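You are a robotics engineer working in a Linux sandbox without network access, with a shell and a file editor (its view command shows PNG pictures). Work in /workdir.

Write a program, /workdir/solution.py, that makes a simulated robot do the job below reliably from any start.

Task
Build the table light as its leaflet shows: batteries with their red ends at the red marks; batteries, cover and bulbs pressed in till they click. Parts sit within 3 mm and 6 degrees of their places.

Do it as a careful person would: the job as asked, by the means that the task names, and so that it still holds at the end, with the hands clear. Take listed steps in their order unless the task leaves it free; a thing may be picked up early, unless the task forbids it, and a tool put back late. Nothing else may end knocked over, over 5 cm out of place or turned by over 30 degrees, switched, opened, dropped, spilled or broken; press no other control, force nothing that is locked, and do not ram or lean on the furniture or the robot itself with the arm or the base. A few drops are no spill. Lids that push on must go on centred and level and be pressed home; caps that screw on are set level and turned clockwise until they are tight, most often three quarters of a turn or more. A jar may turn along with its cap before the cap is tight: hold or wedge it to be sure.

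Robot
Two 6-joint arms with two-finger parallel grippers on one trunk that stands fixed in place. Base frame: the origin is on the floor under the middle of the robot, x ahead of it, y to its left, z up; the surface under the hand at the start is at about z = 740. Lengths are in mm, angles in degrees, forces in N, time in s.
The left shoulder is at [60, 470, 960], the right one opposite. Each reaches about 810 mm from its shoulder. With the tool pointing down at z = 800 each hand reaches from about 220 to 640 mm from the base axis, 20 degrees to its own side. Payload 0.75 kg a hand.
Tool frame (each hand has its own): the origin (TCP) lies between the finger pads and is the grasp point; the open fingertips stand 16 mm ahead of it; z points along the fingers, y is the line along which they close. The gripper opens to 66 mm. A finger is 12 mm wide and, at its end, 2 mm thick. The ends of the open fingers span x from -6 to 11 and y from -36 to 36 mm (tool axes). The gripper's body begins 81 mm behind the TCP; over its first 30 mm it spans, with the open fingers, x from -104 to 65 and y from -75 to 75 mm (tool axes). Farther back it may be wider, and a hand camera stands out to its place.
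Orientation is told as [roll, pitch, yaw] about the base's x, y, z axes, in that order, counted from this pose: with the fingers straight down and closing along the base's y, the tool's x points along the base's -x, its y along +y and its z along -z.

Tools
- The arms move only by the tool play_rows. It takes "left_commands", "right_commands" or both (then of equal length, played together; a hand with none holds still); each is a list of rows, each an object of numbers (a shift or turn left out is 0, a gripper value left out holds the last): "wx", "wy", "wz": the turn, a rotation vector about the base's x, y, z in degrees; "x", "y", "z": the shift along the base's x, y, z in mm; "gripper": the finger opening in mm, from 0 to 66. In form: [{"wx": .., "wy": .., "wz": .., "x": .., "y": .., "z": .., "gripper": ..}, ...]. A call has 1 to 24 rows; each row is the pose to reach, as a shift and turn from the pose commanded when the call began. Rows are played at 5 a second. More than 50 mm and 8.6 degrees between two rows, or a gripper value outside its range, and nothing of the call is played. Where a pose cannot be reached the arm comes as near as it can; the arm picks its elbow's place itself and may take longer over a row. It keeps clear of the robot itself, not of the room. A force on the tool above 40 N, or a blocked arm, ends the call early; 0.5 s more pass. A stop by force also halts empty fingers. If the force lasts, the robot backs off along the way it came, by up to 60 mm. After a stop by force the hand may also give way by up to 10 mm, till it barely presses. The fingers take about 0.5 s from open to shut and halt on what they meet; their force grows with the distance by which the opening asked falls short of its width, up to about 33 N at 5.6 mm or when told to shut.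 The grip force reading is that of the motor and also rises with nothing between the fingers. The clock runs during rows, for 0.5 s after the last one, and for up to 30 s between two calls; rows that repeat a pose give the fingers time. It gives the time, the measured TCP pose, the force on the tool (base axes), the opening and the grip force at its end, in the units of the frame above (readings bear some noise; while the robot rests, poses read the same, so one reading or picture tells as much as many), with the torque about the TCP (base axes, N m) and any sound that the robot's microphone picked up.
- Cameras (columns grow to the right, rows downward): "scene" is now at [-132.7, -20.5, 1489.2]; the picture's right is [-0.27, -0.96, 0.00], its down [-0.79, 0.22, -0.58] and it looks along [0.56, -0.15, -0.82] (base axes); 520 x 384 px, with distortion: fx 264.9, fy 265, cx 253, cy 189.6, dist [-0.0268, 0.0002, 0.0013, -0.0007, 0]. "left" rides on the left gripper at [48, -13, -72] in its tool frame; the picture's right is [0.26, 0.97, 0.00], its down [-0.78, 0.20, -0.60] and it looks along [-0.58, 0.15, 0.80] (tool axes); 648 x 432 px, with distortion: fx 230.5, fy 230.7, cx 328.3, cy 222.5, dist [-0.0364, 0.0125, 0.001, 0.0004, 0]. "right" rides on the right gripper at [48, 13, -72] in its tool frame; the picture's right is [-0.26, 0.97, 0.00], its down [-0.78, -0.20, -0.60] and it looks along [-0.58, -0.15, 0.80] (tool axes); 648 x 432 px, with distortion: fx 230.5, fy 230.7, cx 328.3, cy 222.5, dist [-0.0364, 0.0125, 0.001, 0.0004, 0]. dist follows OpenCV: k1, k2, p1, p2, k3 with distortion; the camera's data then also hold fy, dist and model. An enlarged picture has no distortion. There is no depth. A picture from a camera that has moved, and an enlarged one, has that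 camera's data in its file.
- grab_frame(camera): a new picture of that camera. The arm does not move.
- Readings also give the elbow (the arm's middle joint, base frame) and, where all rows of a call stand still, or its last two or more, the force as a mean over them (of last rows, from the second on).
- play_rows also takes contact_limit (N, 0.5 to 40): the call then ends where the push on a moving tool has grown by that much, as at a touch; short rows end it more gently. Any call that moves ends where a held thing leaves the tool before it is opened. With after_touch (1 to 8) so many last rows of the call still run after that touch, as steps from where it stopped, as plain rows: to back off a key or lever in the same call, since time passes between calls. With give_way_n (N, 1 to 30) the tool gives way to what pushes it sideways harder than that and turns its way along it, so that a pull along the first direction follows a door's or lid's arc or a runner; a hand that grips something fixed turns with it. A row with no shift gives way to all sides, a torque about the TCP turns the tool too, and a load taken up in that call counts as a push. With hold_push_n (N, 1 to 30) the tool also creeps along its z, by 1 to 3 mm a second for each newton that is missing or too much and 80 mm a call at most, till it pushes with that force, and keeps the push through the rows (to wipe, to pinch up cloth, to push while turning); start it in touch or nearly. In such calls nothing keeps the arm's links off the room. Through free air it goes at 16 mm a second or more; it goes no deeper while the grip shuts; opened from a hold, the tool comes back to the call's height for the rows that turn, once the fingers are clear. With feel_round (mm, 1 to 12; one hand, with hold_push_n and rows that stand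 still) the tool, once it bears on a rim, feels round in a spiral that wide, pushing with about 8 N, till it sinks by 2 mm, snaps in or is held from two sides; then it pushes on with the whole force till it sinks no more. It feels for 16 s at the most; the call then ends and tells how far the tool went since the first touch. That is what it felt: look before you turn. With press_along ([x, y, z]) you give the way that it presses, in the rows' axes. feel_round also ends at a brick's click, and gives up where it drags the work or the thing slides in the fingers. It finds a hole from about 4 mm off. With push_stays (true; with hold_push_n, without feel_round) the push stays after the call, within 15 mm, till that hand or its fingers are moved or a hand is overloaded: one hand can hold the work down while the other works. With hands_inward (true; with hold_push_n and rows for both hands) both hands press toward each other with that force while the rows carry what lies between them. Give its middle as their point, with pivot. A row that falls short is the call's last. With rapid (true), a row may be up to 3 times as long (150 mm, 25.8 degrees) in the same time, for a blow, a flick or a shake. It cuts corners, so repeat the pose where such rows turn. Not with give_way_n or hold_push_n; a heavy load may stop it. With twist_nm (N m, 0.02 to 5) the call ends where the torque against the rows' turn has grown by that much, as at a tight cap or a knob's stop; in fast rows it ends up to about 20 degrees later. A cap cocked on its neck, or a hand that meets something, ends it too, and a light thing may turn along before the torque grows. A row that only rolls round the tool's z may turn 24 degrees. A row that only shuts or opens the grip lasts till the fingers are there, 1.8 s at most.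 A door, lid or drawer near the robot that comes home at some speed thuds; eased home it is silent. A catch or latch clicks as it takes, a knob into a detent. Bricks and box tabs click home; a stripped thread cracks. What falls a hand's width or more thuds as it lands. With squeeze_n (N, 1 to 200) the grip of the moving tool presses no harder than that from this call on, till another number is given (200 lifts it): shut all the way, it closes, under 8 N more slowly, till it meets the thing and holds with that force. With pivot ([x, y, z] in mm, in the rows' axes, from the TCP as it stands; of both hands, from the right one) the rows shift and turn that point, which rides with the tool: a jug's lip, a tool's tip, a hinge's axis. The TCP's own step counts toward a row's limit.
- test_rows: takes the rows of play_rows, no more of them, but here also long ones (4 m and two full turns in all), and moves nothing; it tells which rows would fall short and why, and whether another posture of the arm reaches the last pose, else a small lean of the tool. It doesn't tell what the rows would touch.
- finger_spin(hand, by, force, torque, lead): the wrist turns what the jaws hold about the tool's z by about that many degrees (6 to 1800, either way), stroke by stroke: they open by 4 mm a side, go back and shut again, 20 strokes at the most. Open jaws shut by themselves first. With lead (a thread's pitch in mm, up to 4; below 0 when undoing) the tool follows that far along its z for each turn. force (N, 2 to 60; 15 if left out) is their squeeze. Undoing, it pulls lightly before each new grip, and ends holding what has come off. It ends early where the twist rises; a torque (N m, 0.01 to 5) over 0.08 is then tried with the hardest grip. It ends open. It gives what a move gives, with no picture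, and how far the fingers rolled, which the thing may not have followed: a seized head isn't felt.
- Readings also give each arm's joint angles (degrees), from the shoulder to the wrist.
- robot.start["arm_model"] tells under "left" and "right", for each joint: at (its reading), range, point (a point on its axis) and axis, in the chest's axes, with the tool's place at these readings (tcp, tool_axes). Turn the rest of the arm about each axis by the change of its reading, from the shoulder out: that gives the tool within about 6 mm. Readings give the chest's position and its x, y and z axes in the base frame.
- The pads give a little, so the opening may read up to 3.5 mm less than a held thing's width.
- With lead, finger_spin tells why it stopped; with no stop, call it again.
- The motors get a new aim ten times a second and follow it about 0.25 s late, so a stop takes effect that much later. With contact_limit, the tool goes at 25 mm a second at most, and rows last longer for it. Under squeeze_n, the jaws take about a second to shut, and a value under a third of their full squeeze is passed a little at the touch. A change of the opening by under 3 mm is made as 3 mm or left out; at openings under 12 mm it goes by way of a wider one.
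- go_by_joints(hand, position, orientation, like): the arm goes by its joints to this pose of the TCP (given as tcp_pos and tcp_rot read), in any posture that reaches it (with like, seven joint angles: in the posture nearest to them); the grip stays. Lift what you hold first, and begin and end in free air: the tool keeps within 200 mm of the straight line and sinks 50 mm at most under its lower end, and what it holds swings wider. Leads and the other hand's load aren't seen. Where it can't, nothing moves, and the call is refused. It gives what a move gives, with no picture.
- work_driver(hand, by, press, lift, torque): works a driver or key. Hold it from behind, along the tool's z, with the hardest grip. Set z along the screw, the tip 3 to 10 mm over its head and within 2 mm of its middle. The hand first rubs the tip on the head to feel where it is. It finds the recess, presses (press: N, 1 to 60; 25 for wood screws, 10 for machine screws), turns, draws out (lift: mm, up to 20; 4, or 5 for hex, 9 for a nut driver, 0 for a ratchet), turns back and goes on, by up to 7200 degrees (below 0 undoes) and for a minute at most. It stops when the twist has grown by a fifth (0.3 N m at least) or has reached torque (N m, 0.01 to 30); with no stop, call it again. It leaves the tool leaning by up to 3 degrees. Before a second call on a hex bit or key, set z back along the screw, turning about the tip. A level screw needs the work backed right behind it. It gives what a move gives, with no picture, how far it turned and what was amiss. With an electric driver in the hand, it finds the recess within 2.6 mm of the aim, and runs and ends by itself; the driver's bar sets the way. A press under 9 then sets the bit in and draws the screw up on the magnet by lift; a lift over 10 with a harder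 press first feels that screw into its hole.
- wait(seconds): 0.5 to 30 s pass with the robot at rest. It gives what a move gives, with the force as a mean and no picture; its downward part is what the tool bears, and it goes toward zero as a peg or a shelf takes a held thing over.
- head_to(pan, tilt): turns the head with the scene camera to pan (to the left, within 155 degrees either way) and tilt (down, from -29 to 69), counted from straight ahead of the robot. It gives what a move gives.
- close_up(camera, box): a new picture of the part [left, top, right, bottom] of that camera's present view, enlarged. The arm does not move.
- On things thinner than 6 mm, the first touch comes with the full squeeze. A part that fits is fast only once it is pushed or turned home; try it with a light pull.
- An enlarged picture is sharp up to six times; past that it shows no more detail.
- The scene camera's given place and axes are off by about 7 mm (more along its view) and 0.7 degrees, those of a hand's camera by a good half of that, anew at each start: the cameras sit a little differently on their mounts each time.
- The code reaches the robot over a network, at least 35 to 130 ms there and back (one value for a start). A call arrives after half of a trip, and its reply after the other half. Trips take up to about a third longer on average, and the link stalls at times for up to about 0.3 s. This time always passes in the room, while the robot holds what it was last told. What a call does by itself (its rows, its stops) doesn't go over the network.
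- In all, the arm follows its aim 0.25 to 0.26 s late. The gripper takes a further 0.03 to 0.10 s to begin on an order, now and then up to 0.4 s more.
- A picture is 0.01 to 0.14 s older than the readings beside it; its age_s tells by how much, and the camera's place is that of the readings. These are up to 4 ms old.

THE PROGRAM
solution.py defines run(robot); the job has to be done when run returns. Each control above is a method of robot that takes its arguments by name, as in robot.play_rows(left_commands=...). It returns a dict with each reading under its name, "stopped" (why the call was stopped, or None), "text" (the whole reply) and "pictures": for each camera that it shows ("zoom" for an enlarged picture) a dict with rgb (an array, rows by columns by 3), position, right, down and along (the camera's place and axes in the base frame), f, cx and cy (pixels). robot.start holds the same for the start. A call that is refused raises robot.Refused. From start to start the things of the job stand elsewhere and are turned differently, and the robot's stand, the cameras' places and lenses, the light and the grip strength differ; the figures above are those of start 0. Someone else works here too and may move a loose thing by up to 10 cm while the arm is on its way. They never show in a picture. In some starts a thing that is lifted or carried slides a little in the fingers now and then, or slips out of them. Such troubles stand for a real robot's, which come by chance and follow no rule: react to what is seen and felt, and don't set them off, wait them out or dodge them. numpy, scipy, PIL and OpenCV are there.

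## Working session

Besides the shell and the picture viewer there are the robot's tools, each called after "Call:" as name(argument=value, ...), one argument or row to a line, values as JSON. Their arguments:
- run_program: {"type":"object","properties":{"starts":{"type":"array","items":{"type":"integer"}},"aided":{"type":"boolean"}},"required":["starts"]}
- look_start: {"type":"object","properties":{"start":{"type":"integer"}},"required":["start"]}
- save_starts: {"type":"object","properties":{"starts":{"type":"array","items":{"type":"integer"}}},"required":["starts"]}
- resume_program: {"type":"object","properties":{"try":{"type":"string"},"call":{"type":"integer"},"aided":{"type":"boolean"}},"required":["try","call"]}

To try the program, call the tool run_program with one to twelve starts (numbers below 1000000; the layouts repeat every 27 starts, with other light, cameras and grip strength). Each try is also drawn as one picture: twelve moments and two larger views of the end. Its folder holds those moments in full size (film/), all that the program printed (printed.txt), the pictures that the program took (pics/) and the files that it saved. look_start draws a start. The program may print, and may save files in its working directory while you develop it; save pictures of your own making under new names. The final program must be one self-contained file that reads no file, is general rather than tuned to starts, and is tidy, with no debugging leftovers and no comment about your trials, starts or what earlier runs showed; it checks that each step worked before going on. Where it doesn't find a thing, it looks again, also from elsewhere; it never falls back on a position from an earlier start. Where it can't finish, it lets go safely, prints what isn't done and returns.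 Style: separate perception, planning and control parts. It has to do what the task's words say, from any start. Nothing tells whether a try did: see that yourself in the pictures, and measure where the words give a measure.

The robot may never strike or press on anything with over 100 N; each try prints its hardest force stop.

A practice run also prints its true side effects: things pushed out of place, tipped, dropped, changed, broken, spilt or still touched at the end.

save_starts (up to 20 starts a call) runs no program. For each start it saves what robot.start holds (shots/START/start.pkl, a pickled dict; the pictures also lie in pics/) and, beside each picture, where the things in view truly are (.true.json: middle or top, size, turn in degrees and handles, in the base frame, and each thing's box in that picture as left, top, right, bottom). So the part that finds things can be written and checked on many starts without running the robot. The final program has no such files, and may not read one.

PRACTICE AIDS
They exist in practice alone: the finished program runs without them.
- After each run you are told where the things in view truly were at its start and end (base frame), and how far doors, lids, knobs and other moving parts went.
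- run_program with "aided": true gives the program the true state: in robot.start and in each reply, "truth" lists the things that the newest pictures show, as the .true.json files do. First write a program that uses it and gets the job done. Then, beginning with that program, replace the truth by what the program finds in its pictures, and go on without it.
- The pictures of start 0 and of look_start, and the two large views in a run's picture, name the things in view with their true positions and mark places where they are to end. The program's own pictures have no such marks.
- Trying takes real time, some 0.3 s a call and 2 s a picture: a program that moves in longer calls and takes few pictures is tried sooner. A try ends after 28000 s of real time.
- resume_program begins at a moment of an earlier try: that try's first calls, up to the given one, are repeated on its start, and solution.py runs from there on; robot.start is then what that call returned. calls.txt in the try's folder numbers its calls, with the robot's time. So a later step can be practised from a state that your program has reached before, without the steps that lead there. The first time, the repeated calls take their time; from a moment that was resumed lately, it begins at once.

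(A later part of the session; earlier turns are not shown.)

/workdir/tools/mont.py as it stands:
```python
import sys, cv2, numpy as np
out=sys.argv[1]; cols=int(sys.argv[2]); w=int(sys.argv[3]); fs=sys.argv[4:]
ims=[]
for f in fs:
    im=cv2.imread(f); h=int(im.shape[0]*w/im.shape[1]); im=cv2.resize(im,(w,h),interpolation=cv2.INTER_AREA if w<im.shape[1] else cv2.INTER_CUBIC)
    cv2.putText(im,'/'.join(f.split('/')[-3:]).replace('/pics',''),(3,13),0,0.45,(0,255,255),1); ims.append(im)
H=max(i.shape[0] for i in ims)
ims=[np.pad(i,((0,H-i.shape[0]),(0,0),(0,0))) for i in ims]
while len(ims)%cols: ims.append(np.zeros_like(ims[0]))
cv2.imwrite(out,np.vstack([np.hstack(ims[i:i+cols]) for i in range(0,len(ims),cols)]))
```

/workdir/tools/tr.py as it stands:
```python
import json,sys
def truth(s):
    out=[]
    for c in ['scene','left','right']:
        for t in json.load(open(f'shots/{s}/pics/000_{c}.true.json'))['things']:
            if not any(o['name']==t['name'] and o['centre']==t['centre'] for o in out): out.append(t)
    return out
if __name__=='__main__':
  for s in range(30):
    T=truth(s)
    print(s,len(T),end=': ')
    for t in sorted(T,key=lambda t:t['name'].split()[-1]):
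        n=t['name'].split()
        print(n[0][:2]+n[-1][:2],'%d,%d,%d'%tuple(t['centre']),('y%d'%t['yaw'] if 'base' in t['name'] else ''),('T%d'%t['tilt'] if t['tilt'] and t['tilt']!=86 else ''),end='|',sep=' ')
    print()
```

```bash
cd /workdir; mkdir -p src exp
cat > src/a_geom.py <<'E'
import numpy as np
import cv2
from scipy.spatial.transform import Rotation

UP = np.array([0.0, 0.0, 1.0])


def unit(v):
    v = np.asarray(v, float)
    return v / np.maximum(np.linalg.norm(v, axis=-1, keepdims=True), 1e-12)


def rot(vec):
    """Rotation matrix of a rotation vector in degrees."""
    return cv2.Rodrigues(np.radians(np.asarray(vec, float)))[0]


def rotvec(R):
    return np.degrees(Rotation.from_matrix(R).as_rotvec())


def pose(R=np.eye(3), p=(0, 0, 0)):
    T = np.eye(4)
    T[:3, :3], T[:3, 3] = R, p
    return T


def inv(T):
    return pose(T[:3, :3].T, -T[:3, :3].T @ T[:3, 3])


def apply(T, pts):
    return np.asarray(pts, float) @ T[:3, :3].T + T[:3, 3]
E
cat > exp/kin0.py <<'E'
SIDE={'left':-1.0,'right':1.0}
R0=np.diag([-1.,1,-1])
def Ry(a): return rot([0,a,0])
def Rz(a): return rot([0,0,a])
def fk(h,q):
    s=SIDE[h]; S=np.array([60,-470*s,960.])
    A=Rz(s*q[0]); e=S+A@Ry(q[1])@[59.55,0,300]; B=A@Ry(q[1]+q[2]); w=e+300*B[:,2]
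    C=B@Rz(s*q[3])@Ry(q[4])@Rz(s*q[5])
    return pose(C,w+199.7*C[:,2])
def ik(h,T,near):
    s=SIDE[h]; S=np.array([60,-470*s,960.]); w=T[:3,3]-199.7*T[:3,2]-S
    az=np.degrees(np.arctan2(w[1],w[0])); r=np.hypot(w[0],w[1]); d=np.linalg.norm(w); L=np.hypot(59.55,300); off=np.degrees(np.arctan2(59.55,300))
    bend=np.degrees(np.arccos((d*d-L*L-9e4)/(600*L))); a=np.degrees(np.arctan2(r,w[2])-np.arccos((d*d+L*L-9e4)/(2*d*L)))
    q1=a-off;q2=bend+off
    M=(Rz(az)@Ry(q1+q2)).T@T[:3,:3]
    b=np.degrees(np.arccos(np.clip(M[2,2],-1,1))); a=np.degrees(np.arctan2(M[1,2],M[0,2])); c=np.degrees(np.arctan2(M[2,1],-M[2,0]))
    wr=lambda x:(x+180)%360-180
    c=[np.array([s*az,q1,q2,s*a,b,s*c]),np.array([s*az,q1,q2,s*wr(a+180),-b,s*wr(c+180)])]
    return min(c,key=lambda q:np.abs(q-near).sum())
def rpy(T): return Rotation.from_matrix(T[:3,:3]@R0).as_euler('xyz',degrees=True).tolist()
def jq(r,h): return np.delete(np.array(r[h+'_joint angles']),2)
def read(r,h): return pose(Rotation.from_euler('xyz',r[h+'_tcp_rot'],degrees=True).as_matrix()@R0,r[h+'_tcp_pos'])
def row(T0,T):
    w=rotvec(T[:3,:3]@T0[:3,:3].T); d=T[:3,3]-T0[:3,3]
    return dict(zip(['x','y','z','wx','wy','wz'],map(float,[*d,*w])))
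def proj(p,X):
    d=np.asarray(X,float)-p['position']; z=d@p['along']; x=d@p['right']/z; y=d@p['down']/z
    k=p.get('dist',np.zeros(5)); r2=x*x+y*y; g=1+k[0]*r2+k[1]*r2*r2
    return np.stack([p['f']*(x*g+2*k[2]*x*y+k[3]*(r2+2*x*x))+p['cx'],p.get('fy',p['f'])*(y*g+k[2]*(r2+2*y*y)+2*k[3]*x*y)+p['cy']],-1)
E
cat > exp/survey.py <<'E'
import pickle,time
def run(robot):
    t=time.time()
    for h in SIDE:
        T=fk(h,[-50,-25,110,0,95,0])
        r=robot.go_by_joints(hand=h,position=T[:3,3].tolist(),orientation=rpy(T))
    r=robot.head_to(pan=0,tilt=52)
    r=robot.grab_frame(camera='scene'); p=r['pictures']['scene']; out=[r]
    for x0,x1,ys in [(170,420,(520,-620)),(420,780,(540,-620))]:
        uv=proj(p,[[x,y,750] for x in (x0,x1) for y in ys]); u0,u1=uv[:,0].min(),uv[:,0].max(); v=(uv[:,1].min()+uv[:,1].max())/2
        n=int(np.ceil((u1-u0)/96))
        for u in np.linspace(u0+52,u1-52,n):
            out.append(robot.close_up(camera='scene',box=[int(u-52),int(v-38),int(u-52)+104,int(v-38)+77]))
    for y in (100,-60,-220):
        u,v=proj(p,[780,y,860])
        out.append(robot.close_up(camera='scene',box=[int(u-52),int(v-45),int(u-52)+104,int(v-45)+77]))
    pickle.dump(out,open('survey.pkl','wb'))
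    print(time.time()-t, time.strftime('%X'))
E
cat src/a_geom.py exp/kin0.py exp/survey.py > solution.py
```

```text
(no output)
```

Call:
run_program(
  starts=[0,1,2,3],
  aided=true,
)

```text
start 0: the program ran to its end; ended at 7 s after 16 calls; force stops 0; side effects: none; picture: runs/005_start0/film.png
truly, at the start (base frame, mm): table light base middle [515.0, -184.0, 761.0], turned 163.0 degrees; short stem middle [573.0, 138.0, 778.0], turned -135.0 degrees; red shade middle [573.0, -448.0, 768.0], turned 146.0 degrees; medium stem middle [536.0, 241.0, 780.0], turned -28.0 degrees; yellow shade middle [269.0, -344.0, 764.0], turned -172.0 degrees; tall stem middle [299.0, 175.0, 798.0], turned -161.0 degrees; green shade middle [580.0, -513.0, 768.0], turned 27.0 degrees; medium stem middle [443.0, 136.0, 788.0], turned -179.0 degrees; purple shade middle [565.0, -354.0, 768.0], turned 156.0 degrees; short stem middle [637.0, -15.0, 770.0], turned 16.0 degrees; blue shade middle [496.0, -558.0, 768.0], turned 27.0 degrees; push-in bulb middle [588.0, 189.0, 755.0], turned -18.0 degrees; push-in bulb middle [383.0, -26.0, 747.0], turned 74.0 degrees; push-in bulb middle [519.0, 188.0, 755.0], turned -89.0 degrees; push-in bulb middle [516.0, 27.0, 755.0], turned 174.0 degrees; push-in bulb middle [277.0, 107.0, 751.0], turned -163.0 degrees
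truly, at the end (base frame, mm): table light base middle [515.0, -184.0, 761.0], turned 163.0 degrees; short stem middle [573.0, 138.0, 778.0], turned -135.0 degrees; red shade middle [573.0, -448.0, 768.0], turned 146.0 degrees; medium stem middle [536.0, 241.0, 780.0], turned -28.0 degrees; yellow shade middle [269.0, -344.0, 764.0], turned -172.0 degrees; tall stem middle [299.0, 175.0, 798.0], turned -161.0 degrees; green shade middle [580.0, -513.0, 768.0], turned 27.0 degrees; medium stem middle [443.0, 136.0, 788.0], turned -179.0 degrees; purple shade middle [565.0, -354.0, 768.0], turned 156.0 degrees; short stem middle [637.0, -15.0, 770.0], turned 16.0 degrees; blue shade middle [496.0, -558.0, 768.0], turned 27.0 degrees; push-in bulb middle [588.0, 189.0, 755.0], turned -18.0 degrees; push-in bulb middle [383.0, -26.0, 747.0], turned 74.0 degrees; push-in bulb middle [519.0, 188.0, 755.0], turned -89.0 degrees; push-in bulb middle [516.0, 27.0, 755.0], turned 174.0 degrees; push-in bulb middle [277.0, 107.0, 751.0], turned -163.0 degrees
11.361492156982422 18:36:26

start 1: the program ran to its end; ended at 8 s after 16 calls; force stops 0; side effects: none; picture: runs/005_start1/film.png
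truly, at the start (base frame, mm): table light base middle [369.0, -32.0, 761.0], turned 170.0 degrees; short stem middle [234.0, 139.0, 758.0], turned 85.0 degrees; red shade middle [228.0, -379.0, 764.0], turned 170.0 degrees; medium stem middle [553.0, 124.0, 788.0], turned 159.0 degrees; yellow shade middle [402.0, -321.0, 768.0], turned -98.0 degrees; tall stem middle [290.0, 282.0, 799.0], turned 90.0 degrees; green shade middle [577.0, -215.0, 765.0], turned 61.0 degrees; medium stem middle [223.0, 316.0, 780.0], turned 175.0 degrees; purple shade middle [219.0, -277.0, 764.0], turned 59.0 degrees; short stem middle [481.0, 192.0, 778.0], turned 17.0 degrees; blue shade middle [406.0, -395.0, 768.0], turned -90.0 degrees; push-in bulb middle [336.0, 327.0, 755.0], turned 92.0 degrees; push-in bulb middle [454.0, 65.0, 747.0], turned -68.0 degrees; push-in bulb middle [246.0, 65.0, 747.0], turned 174.0 degrees; push-in bulb middle [361.0, 94.0, 755.0], turned -122.0 degrees; push-in bulb middle [496.0, 355.0, 747.0], turned 17.0 degrees
truly, at the end (base frame, mm): table light base middle [369.0, -32.0, 761.0], turned 170.0 degrees; short stem middle [234.0, 139.0, 758.0], turned 85.0 degrees; red shade middle [228.0, -379.0, 764.0], turned 170.0 degrees; medium stem middle [553.0, 124.0, 788.0], turned 159.0 degrees; yellow shade middle [402.0, -321.0, 768.0], turned -98.0 degrees; tall stem middle [290.0, 282.0, 799.0], turned 90.0 degrees; green shade middle [577.0, -215.0, 765.0], turned 61.0 degrees; medium stem middle [223.0, 316.0, 780.0], turned 175.0 degrees; purple shade middle [219.0, -277.0, 764.0], turned 59.0 degrees; short stem middle [481.0, 192.0, 778.0], turned 17.0 degrees; blue shade middle [406.0, -395.0, 768.0], turned -90.0 degrees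; push-in bulb middle [336.0, 327.0, 755.0], turned 92.0 degrees; push-in bulb middle [454.0, 65.0, 747.0], turned -68.0 degrees; push-in bulb middle [246.0, 65.0, 747.0], turned 174.0 degrees; push-in bulb middle [361.0, 94.0, 755.0], turned -122.0 degrees; push-in bulb middle [496.0, 355.0, 747.0], turned 17.0 degrees
12.07969880104065 18:36:27

start 2: the program ran to its end; ended at 8 s after 14 calls; force stops 0; side effects: none; picture: runs/005_start2/film.png
truly, at the start (base frame, mm): table light base middle [496.0, 20.0, 761.0], turned -147.0 degrees; short stem middle [472.0, 450.0, 770.0], turned -6.0 degrees; red shade middle [553.0, -248.0, 768.0], turned -17.0 degrees; medium stem middle [439.0, 371.0, 788.0], turned 84.0 degrees; yellow shade middle [264.0, -335.0, 766.0], turned 139.0 degrees; tall stem middle [295.0, 401.0, 798.0], turned 172.0 degrees; green shade middle [538.0, -323.0, 768.0], turned -81.0 degrees; medium stem middle [570.0, 329.0, 788.0], turned 110.0 degrees; purple shade middle [408.0, -367.0, 768.0], turned -172.0 degrees; short stem middle [533.0, 196.0, 778.0], turned 139.0 degrees; blue shade middle [301.0, -231.0, 768.0], turned 43.0 degrees; push-in bulb middle [523.0, 306.0, 755.0], turned 5.0 degrees; push-in bulb middle [271.0, 242.0, 747.0], turned -177.0 degrees; push-in bulb middle [253.0, 292.0, 747.0], turned -146.0 degrees; push-in bulb middle [300.0, 322.0, 755.0], turned 116.0 degrees; push-in bulb middle [418.0, 174.0, 747.0], turned 168.0 degrees
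truly, at the end (base frame, mm): table light base middle [496.0, 20.0, 761.0], turned -147.0 degrees; short stem middle [472.0, 450.0, 770.0], turned -6.0 degrees; red shade middle [553.0, -248.0, 768.0], turned -17.0 degrees; medium stem middle [439.0, 371.0, 788.0], turned 84.0 degrees; yellow shade middle [264.0, -335.0, 766.0], turned 139.0 degrees; tall stem middle [295.0, 401.0, 798.0], turned 172.0 degrees; green shade middle [538.0, -323.0, 768.0], turned -81.0 degrees; medium stem middle [570.0, 329.0, 788.0], turned 110.0 degrees; purple shade middle [408.0, -367.0, 768.0], turned -172.0 degrees; short stem middle [533.0, 196.0, 778.0], turned 139.0 degrees; blue shade middle [301.0, -231.0, 768.0], turned 43.0 degrees; push-in bulb middle [523.0, 306.0, 755.0], turned 5.0 degrees; push-in bulb middle [271.0, 242.0, 747.0], turned -177.0 degrees; push-in bulb middle [253.0, 292.0, 747.0], turned -146.0 degrees; push-in bulb middle [300.0, 322.0, 755.0], turned 116.0 degrees; push-in bulb middle [418.0, 174.0, 747.0], turned 168.0 degrees
10.777242422103882 18:36:23

start 3: the program ran to its end; ended at 8 s after 16 calls; force stops 0; side effects: none; picture: runs/005_start3/film.png
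truly, at the start (base frame, mm): table light base middle [558.0, 10.0, 761.0], turned -179.0 degrees; short stem middle [572.0, 350.0, 778.0], turned 93.0 degrees; red shade middle [398.0, -278.0, 768.0], turned -132.0 degrees; medium stem middle [328.0, 445.0, 780.0], turned 69.0 degrees; yellow shade middle [651.0, -137.0, 768.0], turned 14.0 degrees; tall stem middle [325.0, 321.0, 790.0], turned 150.0 degrees; green shade middle [465.0, -274.0, 768.0], turned -100.0 degrees; medium stem middle [409.0, 215.0, 789.0], turned 92.0 degrees; purple shade middle [526.0, -115.0, 768.0], turned 21.0 degrees; short stem middle [420.0, 152.0, 758.0], turned -14.0 degrees; blue shade middle [394.0, -142.0, 768.0], turned -32.0 degrees; push-in bulb middle [676.0, 391.0, 755.0], turned -49.0 degrees; push-in bulb middle [586.0, 227.0, 755.0], turned -77.0 degrees; push-in bulb middle [558.0, 414.0, 755.0], turned -124.0 degrees; push-in bulb middle [649.0, 336.0, 755.0], turned 153.0 degrees; push-in bulb middle [512.0, 218.0, 755.0], turned 127.0 degrees
truly, at the end (base frame, mm): table light base middle [558.0, 10.0, 761.0], turned -179.0 degrees; short stem middle [572.0, 350.0, 778.0], turned 93.0 degrees; red shade middle [398.0, -278.0, 768.0], turned -132.0 degrees; medium stem middle [328.0, 445.0, 780.0], turned 69.0 degrees; yellow shade middle [651.0, -137.0, 768.0], turned 14.0 degrees; tall stem middle [325.0, 321.0, 790.0], turned 150.0 degrees; green shade middle [465.0, -274.0, 768.0], turned -100.0 degrees; medium stem middle [409.0, 215.0, 789.0], turned 92.0 degrees; purple shade middle [526.0, -115.0, 768.0], turned 21.0 degrees; short stem middle [420.0, 152.0, 758.0], turned -14.0 degrees; blue shade middle [394.0, -142.0, 768.0], turned -32.0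 degrees; push-in bulb middle [676.0, 391.0, 755.0], turned -49.0 degrees; push-in bulb middle [586.0, 227.0, 755.0], turned -77.0 degrees; push-in bulb middle [558.0, 414.0, 755.0], turned -124.0 degrees; push-in bulb middle [649.0, 336.0, 755.0], turned 153.0 degrees; push-in bulb middle [512.0, 218.0, 755.0], turned 127.0 degrees
11.733060598373413 18:36:26
```

```bash
cd /workdir; tail -n2 runs/00[5-8]*/printed.txt; ls runs/005*
```

```text
==> runs/005_start0/printed.txt <==
11.361492156982422 18:36:26

==> runs/005_start1/printed.txt <==
12.07969880104065 18:36:27

==> runs/005_start2/printed.txt <==
10.777242422103882 18:36:23

==> runs/005_start3/printed.txt <==
11.733060598373413 18:36:26
runs/005_start0:
calls.txt
film
film.png
pics
printed.txt
solution.py
survey.pkl

runs/005_start1:
calls.txt
film
film.png
pics
printed.txt
solution.py
survey.pkl

runs/005_start2:
calls.txt
film
film.png
pics
printed.txt
solution.py
survey.pkl

runs/005_start3:
calls.txt
film
film.png
pics
printed.txt
solution.py
survey.pkl
```

```bash
cd /workdir; cat > tools/mos.py <<'E'
import pickle,sys,cv2,numpy as np
def mosaic(out,F=1300):
    ps=[r['pictures']['zoom'] for r in out[1:]]
    lo=np.min([[-p['cx']/p['f'],-p['cy']/p['f']] for p in ps],0); hi=np.max([[(p['rgb'].shape[1]-p['cx'])/p['f'],(p['rgb'].shape[0]-p['cy'])/p['f']] for p in ps],0)
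    W,H=((hi-lo)*F).astype(int); cx,cy=-lo*F
    im=np.zeros((H,W,3),np.uint8)
    for p in ps:
        s=F/p['f']; M=np.array([[s,0,cx-s*p['cx']],[0,s,cy-s*p['cy']]])
        w=cv2.warpAffine(p['rgb'],M,(W,H)); m=cv2.warpAffine(np.full(p['rgb'].shape[:2],255,np.uint8),M,(W,H))==255
        im[m]=w[m]
    return dict(ps[0],rgb=im,f=F,cx=cx,cy=cy)
if __name__=='__main__':
    for d in sys.argv[1:]:
        out=pickle.load(open(d+'/survey.pkl','rb')); m=mosaic(out); cv2.imwrite(d+'/mosaic.png',m['rgb'][...,::-1]); print(m['rgb'].shape)
E
python3 tools/mos.py runs/005_start*; python3 tools/mont.py v/a.png 2 760 runs/005_start{0,1,2,3}/pics/004_scene.png; python3 -c "
import pickle
o=pickle.load(open('runs/005_start0/survey.pkl','rb'))
for r in o: 
    p=list(r['pictures'].values())[0]; print([t['name'][:8] for t in r['truth']], p['f'],p['cx'],p['cy'],p['position'],p['along'],p['rgb'].shape)
"
```

```text
(1033, 1927, 3)
(1036, 1927, 3)
(1093, 1926, 3)
(1033, 1930, 3)
['table li', 'short st', 'red shad', 'medium s', 'yellow s', 'tall ste', 'green sh', 'medium s', 'purple s', 'short st', 'blue sha', 'push-in ', 'push-in ', 'push-in ', 'push-in ', 'push-in '] 264.9 253.0 189.6 [-1.2690e+02 -2.0000e-01  1.4929e+03] [ 0.6147 -0.0015 -0.7887] (384, 520, 3)
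['table li', 'short st', 'red shad', 'medium s', 'yellow s', 'tall ste', 'green sh', 'medium s', 'purple s', 'short st', 'blue sha', 'push-in ', 'push-in ', 'push-in ', 'push-in ', 'push-in '] 1298.3 883.3 -14.8 [-1.2690e+02 -2.0000e-01  1.4929e+03] [ 0.6147 -0.0015 -0.7887] (385, 520, 3)
['table li', 'short st', 'red shad', 'medium s', 'yellow s', 'tall ste', 'green sh', 'medium s', 'purple s', 'short st', 'blue sha', 'push-in ', 'push-in ', 'push-in ', 'push-in ', 'push-in '] 1316.7 534.6 -16.7 [-1.2690e+02 -2.0000e-01  1.4929e+03] [ 0.6147 -0.0015 -0.7887] (385, 520, 3)
['table li', 'short st', 'red shad', 'medium s', 'yellow s', 'tall ste', 'green sh', 'medium s', 'purple s', 'short st', 'blue sha', 'push-in ', 'push-in ', 'push-in ', 'push-in ', 'push-in '] 1320.0 184.6 -16.8 [-1.2690e+02 -2.0000e-01  1.4929e+03] [ 0.6148 -0.0015 -0.7887] (385, 520, 3)
['table li', 'short st', 'red shad', 'medium s', 'yellow s', 'tall ste', 'green sh', 'medium s', 'purple s', 'short st', 'blue sha', 'push-in ', 'push-in ', 'push-in ', 'push-in ', 'push-in '] 1306.9 -168.0 -15.6 [-1.2690e+02 -2.0000e-01  1.4929e+03] [ 0.6148 -0.0015 -0.7887] (385, 520, 3)
['table li', 'short st', 'red shad', 'medium s', 'yellow s', 'tall ste', 'green sh', 'medium s', 'purple s', 'short st', 'blue sha', 'push-in ', 'push-in ', 'push-in ', 'push-in ', 'push-in '] 1276.3 -503.7 -12.1 [-1.2690e+02 -2.0000e-01  1.4929e+03] [ 0.6148 -0.0015 -0.7887] (385, 520, 3)
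['table li', 'short st', 'red shad', 'medium s', 'yellow s', 'tall ste', 'green sh', 'medium s', 'purple s', 'short st', 'blue sha', 'push-in ', 'push-in ', 'push-in ', 'push-in ', 'push-in '] 1303.7 770.9 323.1 [-1.2690e+02 -2.0000e-01  1.4929e+03] [ 0.6148 -0.0015 -0.7887] (385, 520, 3)
['table li', 'short st', 'red shad', 'medium s', 'yellow s', 'tall ste', 'green sh', 'medium s', 'purple s', 'short st', 'blue sha', 'push-in ', 'push-in ', 'push-in ', 'push-in ', 'push-in '] 1318.9 399.9 323.4 [-1.2690e+02 -2.0000e-01  1.4929e+03] [ 0.6148 -0.0015 -0.7887] (385, 520, 3)
['table li', 'short st', 'red shad', 'medium s', 'yellow s', 'tall ste', 'green sh', 'medium s', 'purple s', 'short st', 'blue sha', 'push-in ', 'push-in ', 'push-in ', 'push-in ', 'push-in '] 1315.6 24.5 323.5 [-1.2690e+02 -2.0000e-01  1.4929e+03] [ 0.6148 -0.0015 -0.7887] (385, 520, 3)
['table li', 'short st', 'red shad', 'medium s', 'yellow s', 'tall ste', 'green sh', 'medium s', 'purple s', 'short st', 'blue sha', 'push-in ', 'push-in ', 'push-in ', 'push-in ', 'push-in '] 1292.0 -347.3 322.8 [-1.2690e+02 -2.0000e-01  1.4929e+03] [ 0.6148 -0.0015 -0.7887] (385, 520, 3)
['table li', 'short st', 'red shad', 'medium s', 'yellow s', 'tall ste', 'green sh', 'medium s', 'purple s', 'short st', 'blue sha', 'push-in ', 'push-in ', 'push-in ', 'push-in ', 'push-in '] 1305.5 389.0 630.0 [-1.2690e+02 -2.0000e-01  1.4929e+03] [ 0.6148 -0.0015 -0.7887] (385, 520, 3)
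['table li', 'short st', 'red shad', 'medium s', 'yellow s', 'tall ste', 'green sh', 'medium s', 'purple s', 'short st', 'blue sha', 'push-in ', 'push-in ', 'push-in ', 'push-in ', 'push-in '] 1305.5 190.0 630.0 [-1.2690e+02 -2.0000e-01  1.4929e+03] [ 0.6148 -0.0015 -0.7887] (385, 520, 3)
['table li', 'short st', 'red shad', 'medium s', 'yellow s', 'tall ste', 'green sh', 'medium s', 'purple s', 'short st', 'blue sha', 'push-in ', 'push-in ', 'push-in ', 'push-in ', 'push-in '] 1298.3 -8.2 628.6 [-1.2690e+02 -2.0000e-01  1.4929e+03] [ 0.6148 -0.0015 -0.7887] (385, 520, 3)[ WARN:0@0.008] global loadsave.cpp:275 findDecoder imread_('runs/005_start0/pics/004_scene.png'): can't open/read file: check file path/integrity
Traceback (most recent call last):
  File "/workdir/tools/mont.py", line 5, in <module>
    im=cv2.imread(f); h=int(im.shape[0]*w/im.shape[1]); im=cv2.resize(im,(w,h),interpolation=cv2.INTER_AREA if w<im.shape[1] else cv2.INTER_CUBIC)
                            ^^^^^^^^
AttributeError: 'NoneType' object has no attribute 'shape'
```

View /workdir/runs/005_start1/mosaic.png

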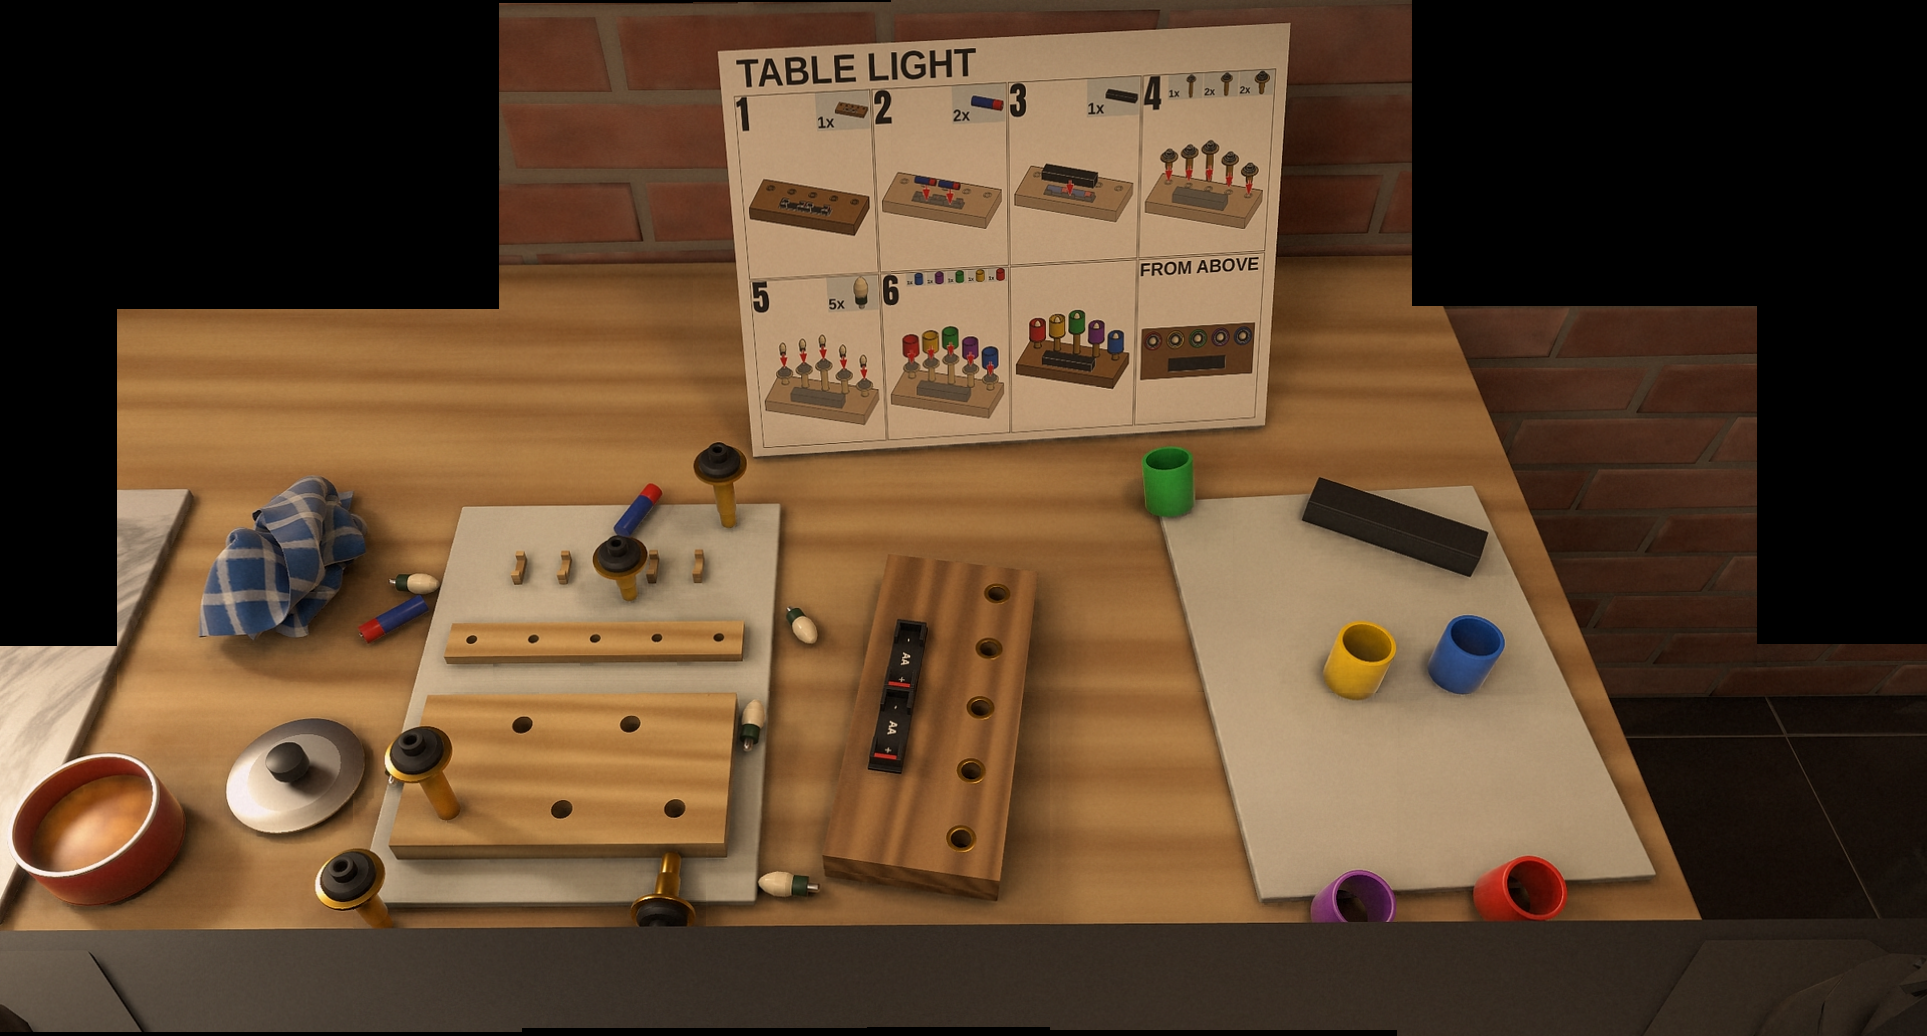

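View /workdir/runs/005_start3/mosaic.png

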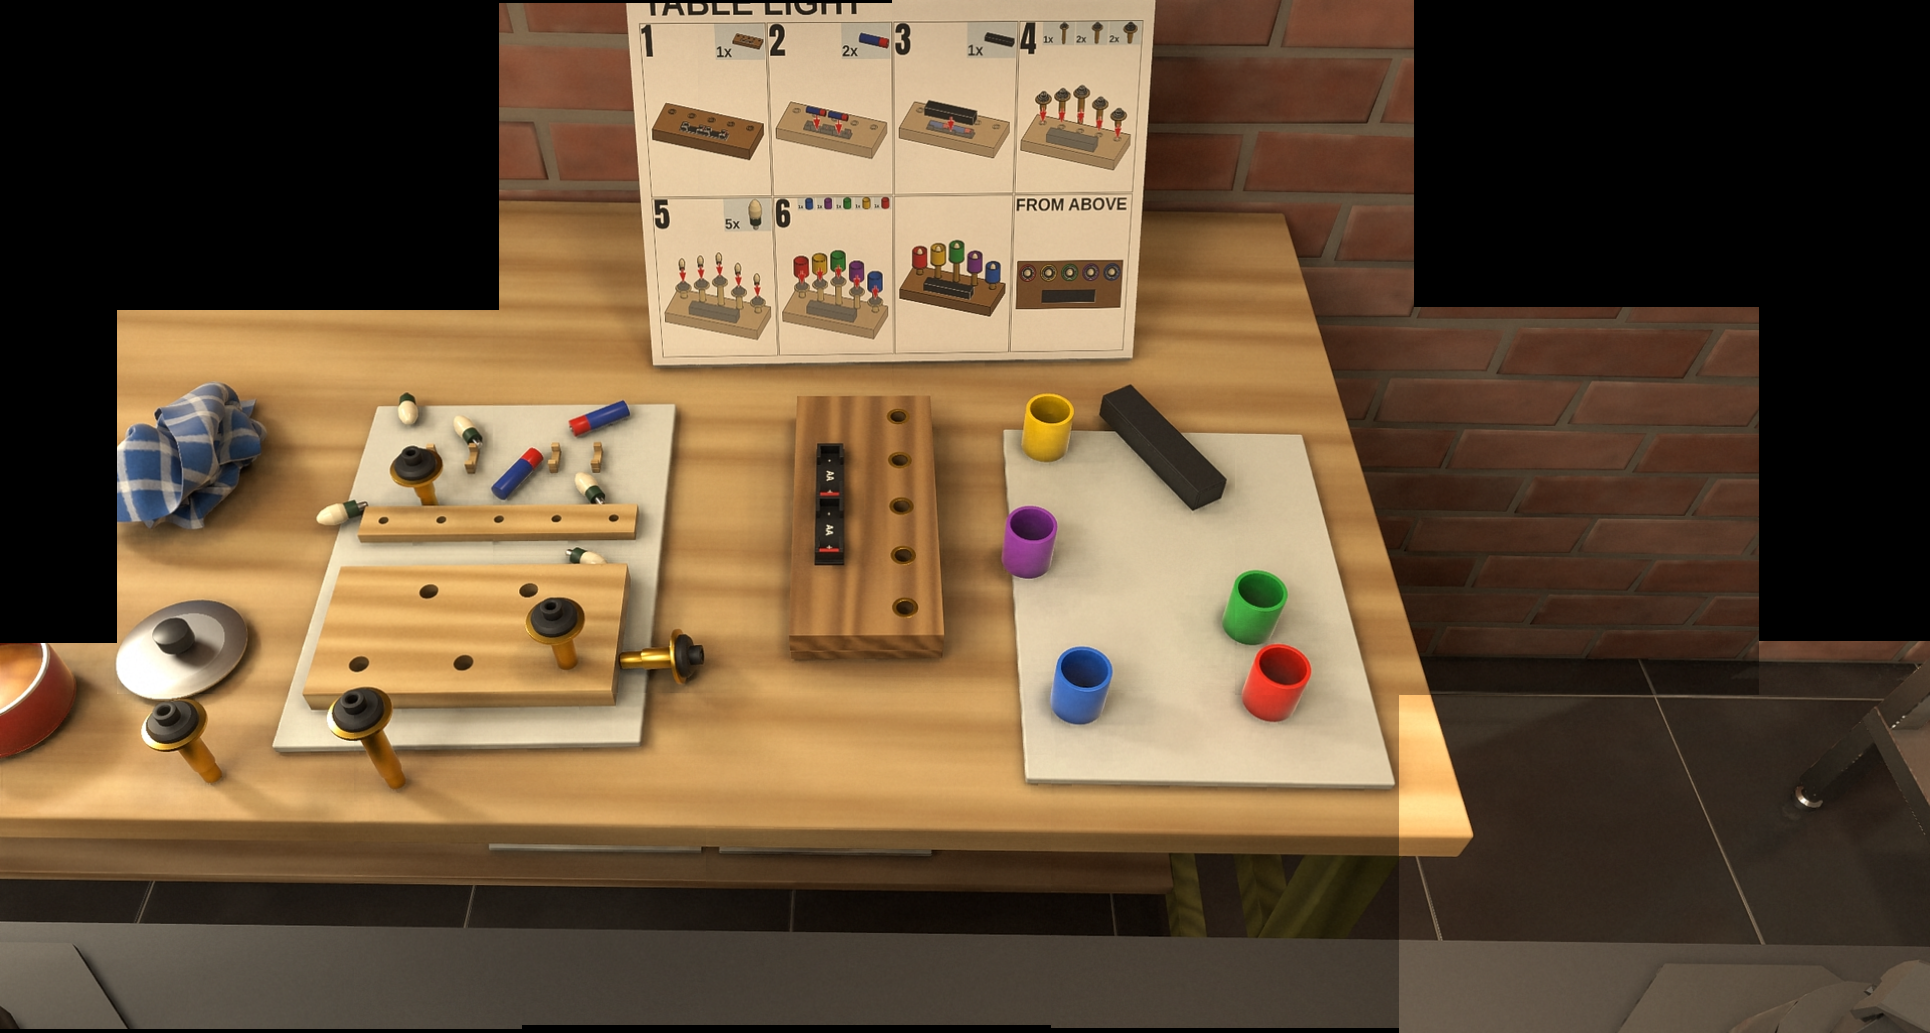

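```bash
cd /workdir; cat > exp/mv0.py <<'E'
import pickle,time
LO=np.array([-175,-104,2,-175,-105,-175.]);HI=np.array([175,70,178,175,126,175.])
class Arm:
    def __init__(s,robot,h,log): s.robot=robot;s.h=h;s.log=log;s.q=None
    def sync(s,q):
        T=fk(s.h,q); s.r=s.robot.go_by_joints(hand=s.h,position=T[:3,3].tolist(),orientation=rpy(T),like=np.insert(np.array(q,float),2,0).tolist()); s.q=np.array(q,float)
    def go(s,q,mm=45,deg=8,hold=0,grip=None,**kw):
        q=np.array(q,float); n=1
        while True:
            qs=[s.q+(q-s.q)*i/n for i in range(n+1)]; Ts=[fk(s.h,x) for x in qs]
            if all(np.linalg.norm(a[:3,3]-b[:3,3])<mm and np.linalg.norm(rotvec(a[:3,:3]@b[:3,:3].T))<deg for a,b in zip(Ts,Ts[1:])) and np.abs(q-s.q).max()/n<deg*1.5: break
            n+=1
        Ts+=[Ts[-1]]*hold
        for i in range(0,len(Ts)-1,24):
            rows=[row(Ts[i],T) for T in Ts[i+1:i+25]]
            if grip is not None:
                for x in rows:x['gripper']=grip
            s.r=s.robot.play_rows(**{s.h+'_commands':rows},**kw)
            if s.r['stopped']: print('STOP',s.h,s.r['stopped'])
        s.log.append(dict(kind='move',h=s.h,q0=s.q.copy(),q=q.copy(),n=n,r=s.r)); s.q=q
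        return s.r
def lowest(T): return apply(T,[[0,0,16],[0,36,16],[0,-36,16]]+[[x,y,-81] for x in(-104,65) for y in(-75,75)])[:,2].min()
PARK=[-50,-25,110,0,95,0]
def survey(robot):
    r=robot.head_to(pan=0,tilt=52)
    r=robot.grab_frame(camera='scene'); p=r['pictures']['scene']; out=[r]
    for x0,x1,ys in [(170,420,(520,-560)),(420,780,(540,-620))]:
        uv=proj(p,[[x,y,750] for x in (x0,x1) for y in ys]); u0,u1=uv[:,0].min(),uv[:,0].max(); v=(uv[:,1].min()+uv[:,1].max())/2
        n=int(np.ceil((u1-u0)/96))
        for u in np.linspace(u0+52,u1-52,n):
            out.append(robot.close_up(camera='scene',box=[int(u-52),int(v-38),int(u-52)+104,int(v-38)+77]))
    pickle.dump(out,open('survey.pkl','wb'))
    return out
E
cat > exp/cal.py <<'E'
def run(robot):
    log=[];rng=np.random.default_rng(int(abs(robot.start['left_tcp_pos'][0])*10))
    A={h:Arm(robot,h,log) for h in SIDE}
    st=robot.start; 
    for h in SIDE: A[h].sync(PARK)
    out=survey(robot)
    b=np.array([t for t in out[0]['truth'] if 'base' in t['name']][0]['centre'])
    for h in SIDE:
        a=A[h]; cam=np.array([48,13*SIDE[h],-72.]); look=unit([-0.58-0.2,-0.15*SIDE[h],0.8-0.15])
        a.go([20,-20,100,0,95,0])
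        for i in range(36):
            tgt=b+[0,0,10] if (h=='right' or i%2) else b+[0,235,0]
            while True:
                az=rng.uniform(0,360); t=rng.uniform(0,70)
                R=rot(t*np.array([np.cos(np.radians(az)),np.sin(np.radians(az)),0]))@Rz(rng.uniform(-180,180))@R0
                d=rng.uniform(170,300); l=unit([-0.15,0,1]+rng.normal(0,.12,3))
                T=pose(R,tgt-R@(cam+d*l))
                with np.errstate(invalid='ignore'): q=ik(h,T,a.q)
                if not np.all((q>LO+8)&(q<HI-8)) or q[2]<25 or abs(q[4])<15 or T[0,3]<230: continue
                Ts=[fk(h,a.q+(q-a.q)*k/10) for k in range(11)]
                if min(lowest(x) for x in Ts)>875 and max(x[0,3] for x in Ts)<560 and min(x[0,3] for x in Ts)>200 and np.abs(q-a.q).max()<150: break
            a.go(q,mm=100,deg=18,rapid=True,hold=1) if i%3==0 else a.go(q)
            r=robot.grab_frame(camera=h); p=r['pictures'][h]; u,v=proj(p,tgt)
            u=np.clip(u,162,648-162);v=np.clip(v,108,432-108)
            z=robot.close_up(camera=h,box=[int(u-162),int(v-108),int(u-162)+324,int(v-108)+216])
            log.append(dict(kind='pic',h=h,q=a.q.copy(),r=a.r,full=p,zoom=z['pictures']['zoom'],tgt=tgt))
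            if i%3==1:
                for k in range(4):
                    a.go(a.q+rng.normal(0,[0.6,0.8,0.8,1,1,1]))
        a.go([20,-20,100,0,95,0]); a.go(PARK)
    pickle.dump(log,open('log.pkl','wb'))
E
cat src/a_geom.py exp/kin0.py exp/mv0.py exp/cal.py > solution.py
```

```text
(no output)
```

Call:
run_program(
  starts=[1,6,9],
  aided=true,
)

```text
start 1: the simulator could not run this start; take another

start 6: the simulator could not run this start; take another

start 9: the simulator could not run this start; take another
```

```bash
cd /workdir; ls runs; cat runs/006*/printed.txt | cut -c1-200 | head -20
```

```text
003_start0
004_start0
005_start0
005_start1
005_start2
005_start3
006_start1
006_start6
006_start9
```

```bash
cd /workdir; ls -la runs/006*; tail -n 3 runs/006*/calls.txt; ls runs/006_start1/pics | tail -3
```

```text
runs/006_start1:
total 5336
drwxr-xr-x  4 agent agent    4096 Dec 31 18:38 .
drwxr-xr-x 11 agent agent    4096 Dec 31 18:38 ..
drwxr-xr-x  2 agent agent   12288 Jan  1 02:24 .link
drwxr-xr-x  2 agent agent    4096 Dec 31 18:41 pics
-rw-r--r--  1 agent agent       0 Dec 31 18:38 printed.txt
-rw-r--r--  1 agent agent    6236 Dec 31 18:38 solution.py
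-rw-r--r--  1 agent agent 5428919 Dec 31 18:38 survey.pkl

runs/006_start6:
total 5328
drwxr-xr-x  4 agent agent    4096 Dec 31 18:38 .
drwxr-xr-x 11 agent agent    4096 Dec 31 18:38 ..
drwxr-xr-x  2 agent agent    4096 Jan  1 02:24 .link
drwxr-xr-x  2 agent agent    4096 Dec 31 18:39 pics
-rw-r--r--  1 agent agent       0 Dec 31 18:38 printed.txt
-rw-r--r--  1 agent agent    6236 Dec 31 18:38 solution.py
-rw-r--r--  1 agent agent 5428919 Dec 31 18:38 survey.pkl

runs/006_start9:
total 5916
drwxr-xr-x  4 agent agent    4096 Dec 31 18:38 .
drwxr-xr-x 11 agent agent    4096 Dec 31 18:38 ..
drwxr-xr-x  2 agent agent    4096 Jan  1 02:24 .link
drwxr-xr-x  2 agent agent    4096 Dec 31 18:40 pics
-rw-r--r--  1 agent agent       0 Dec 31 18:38 printed.txt
-rw-r--r--  1 agent agent    6236 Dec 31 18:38 solution.py
-rw-r--r--  1 agent agent 6032344 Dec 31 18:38 survey.pkl
185_left.png
186_zoom.json
186_zoom.pngtail: cannot open 'runs/006*/calls.txt' for reading: No such file or directory
```

```bash
cd /workdir; for s in 1 6 9; do ls runs/006_start$s/pics/*.png | wc -l; done; ls runs/006_start1/pics/*left.png | head -40 | xargs -n1 basename | tr '\n' ' '; python3 tools/mont.py v/a.png 3 648 $(ls runs/006_start1/pics/*left.png | sed -n 2,7p)
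```

```text
82
40
59
000_left.png 017_left.png 021_left.png 029_left.png 032_left.png 036_left.png 044_left.png 047_left.png 052_left.png 060_left.png 063_left.png 067_left.png 075_left.png 078_left.png 081_left.png 090_left.png 093_left.png 096_left.png 105_left.png 108_left.png 112_left.png 120_left.png 123_left.png 126_left.png 135_left.png 138_left.png 141_left.png 149_left.png 152_left.png 156_left.png 164_left.png 167_left.png 171_left.png 179_left.png 182_left.png 185_left.png 
```

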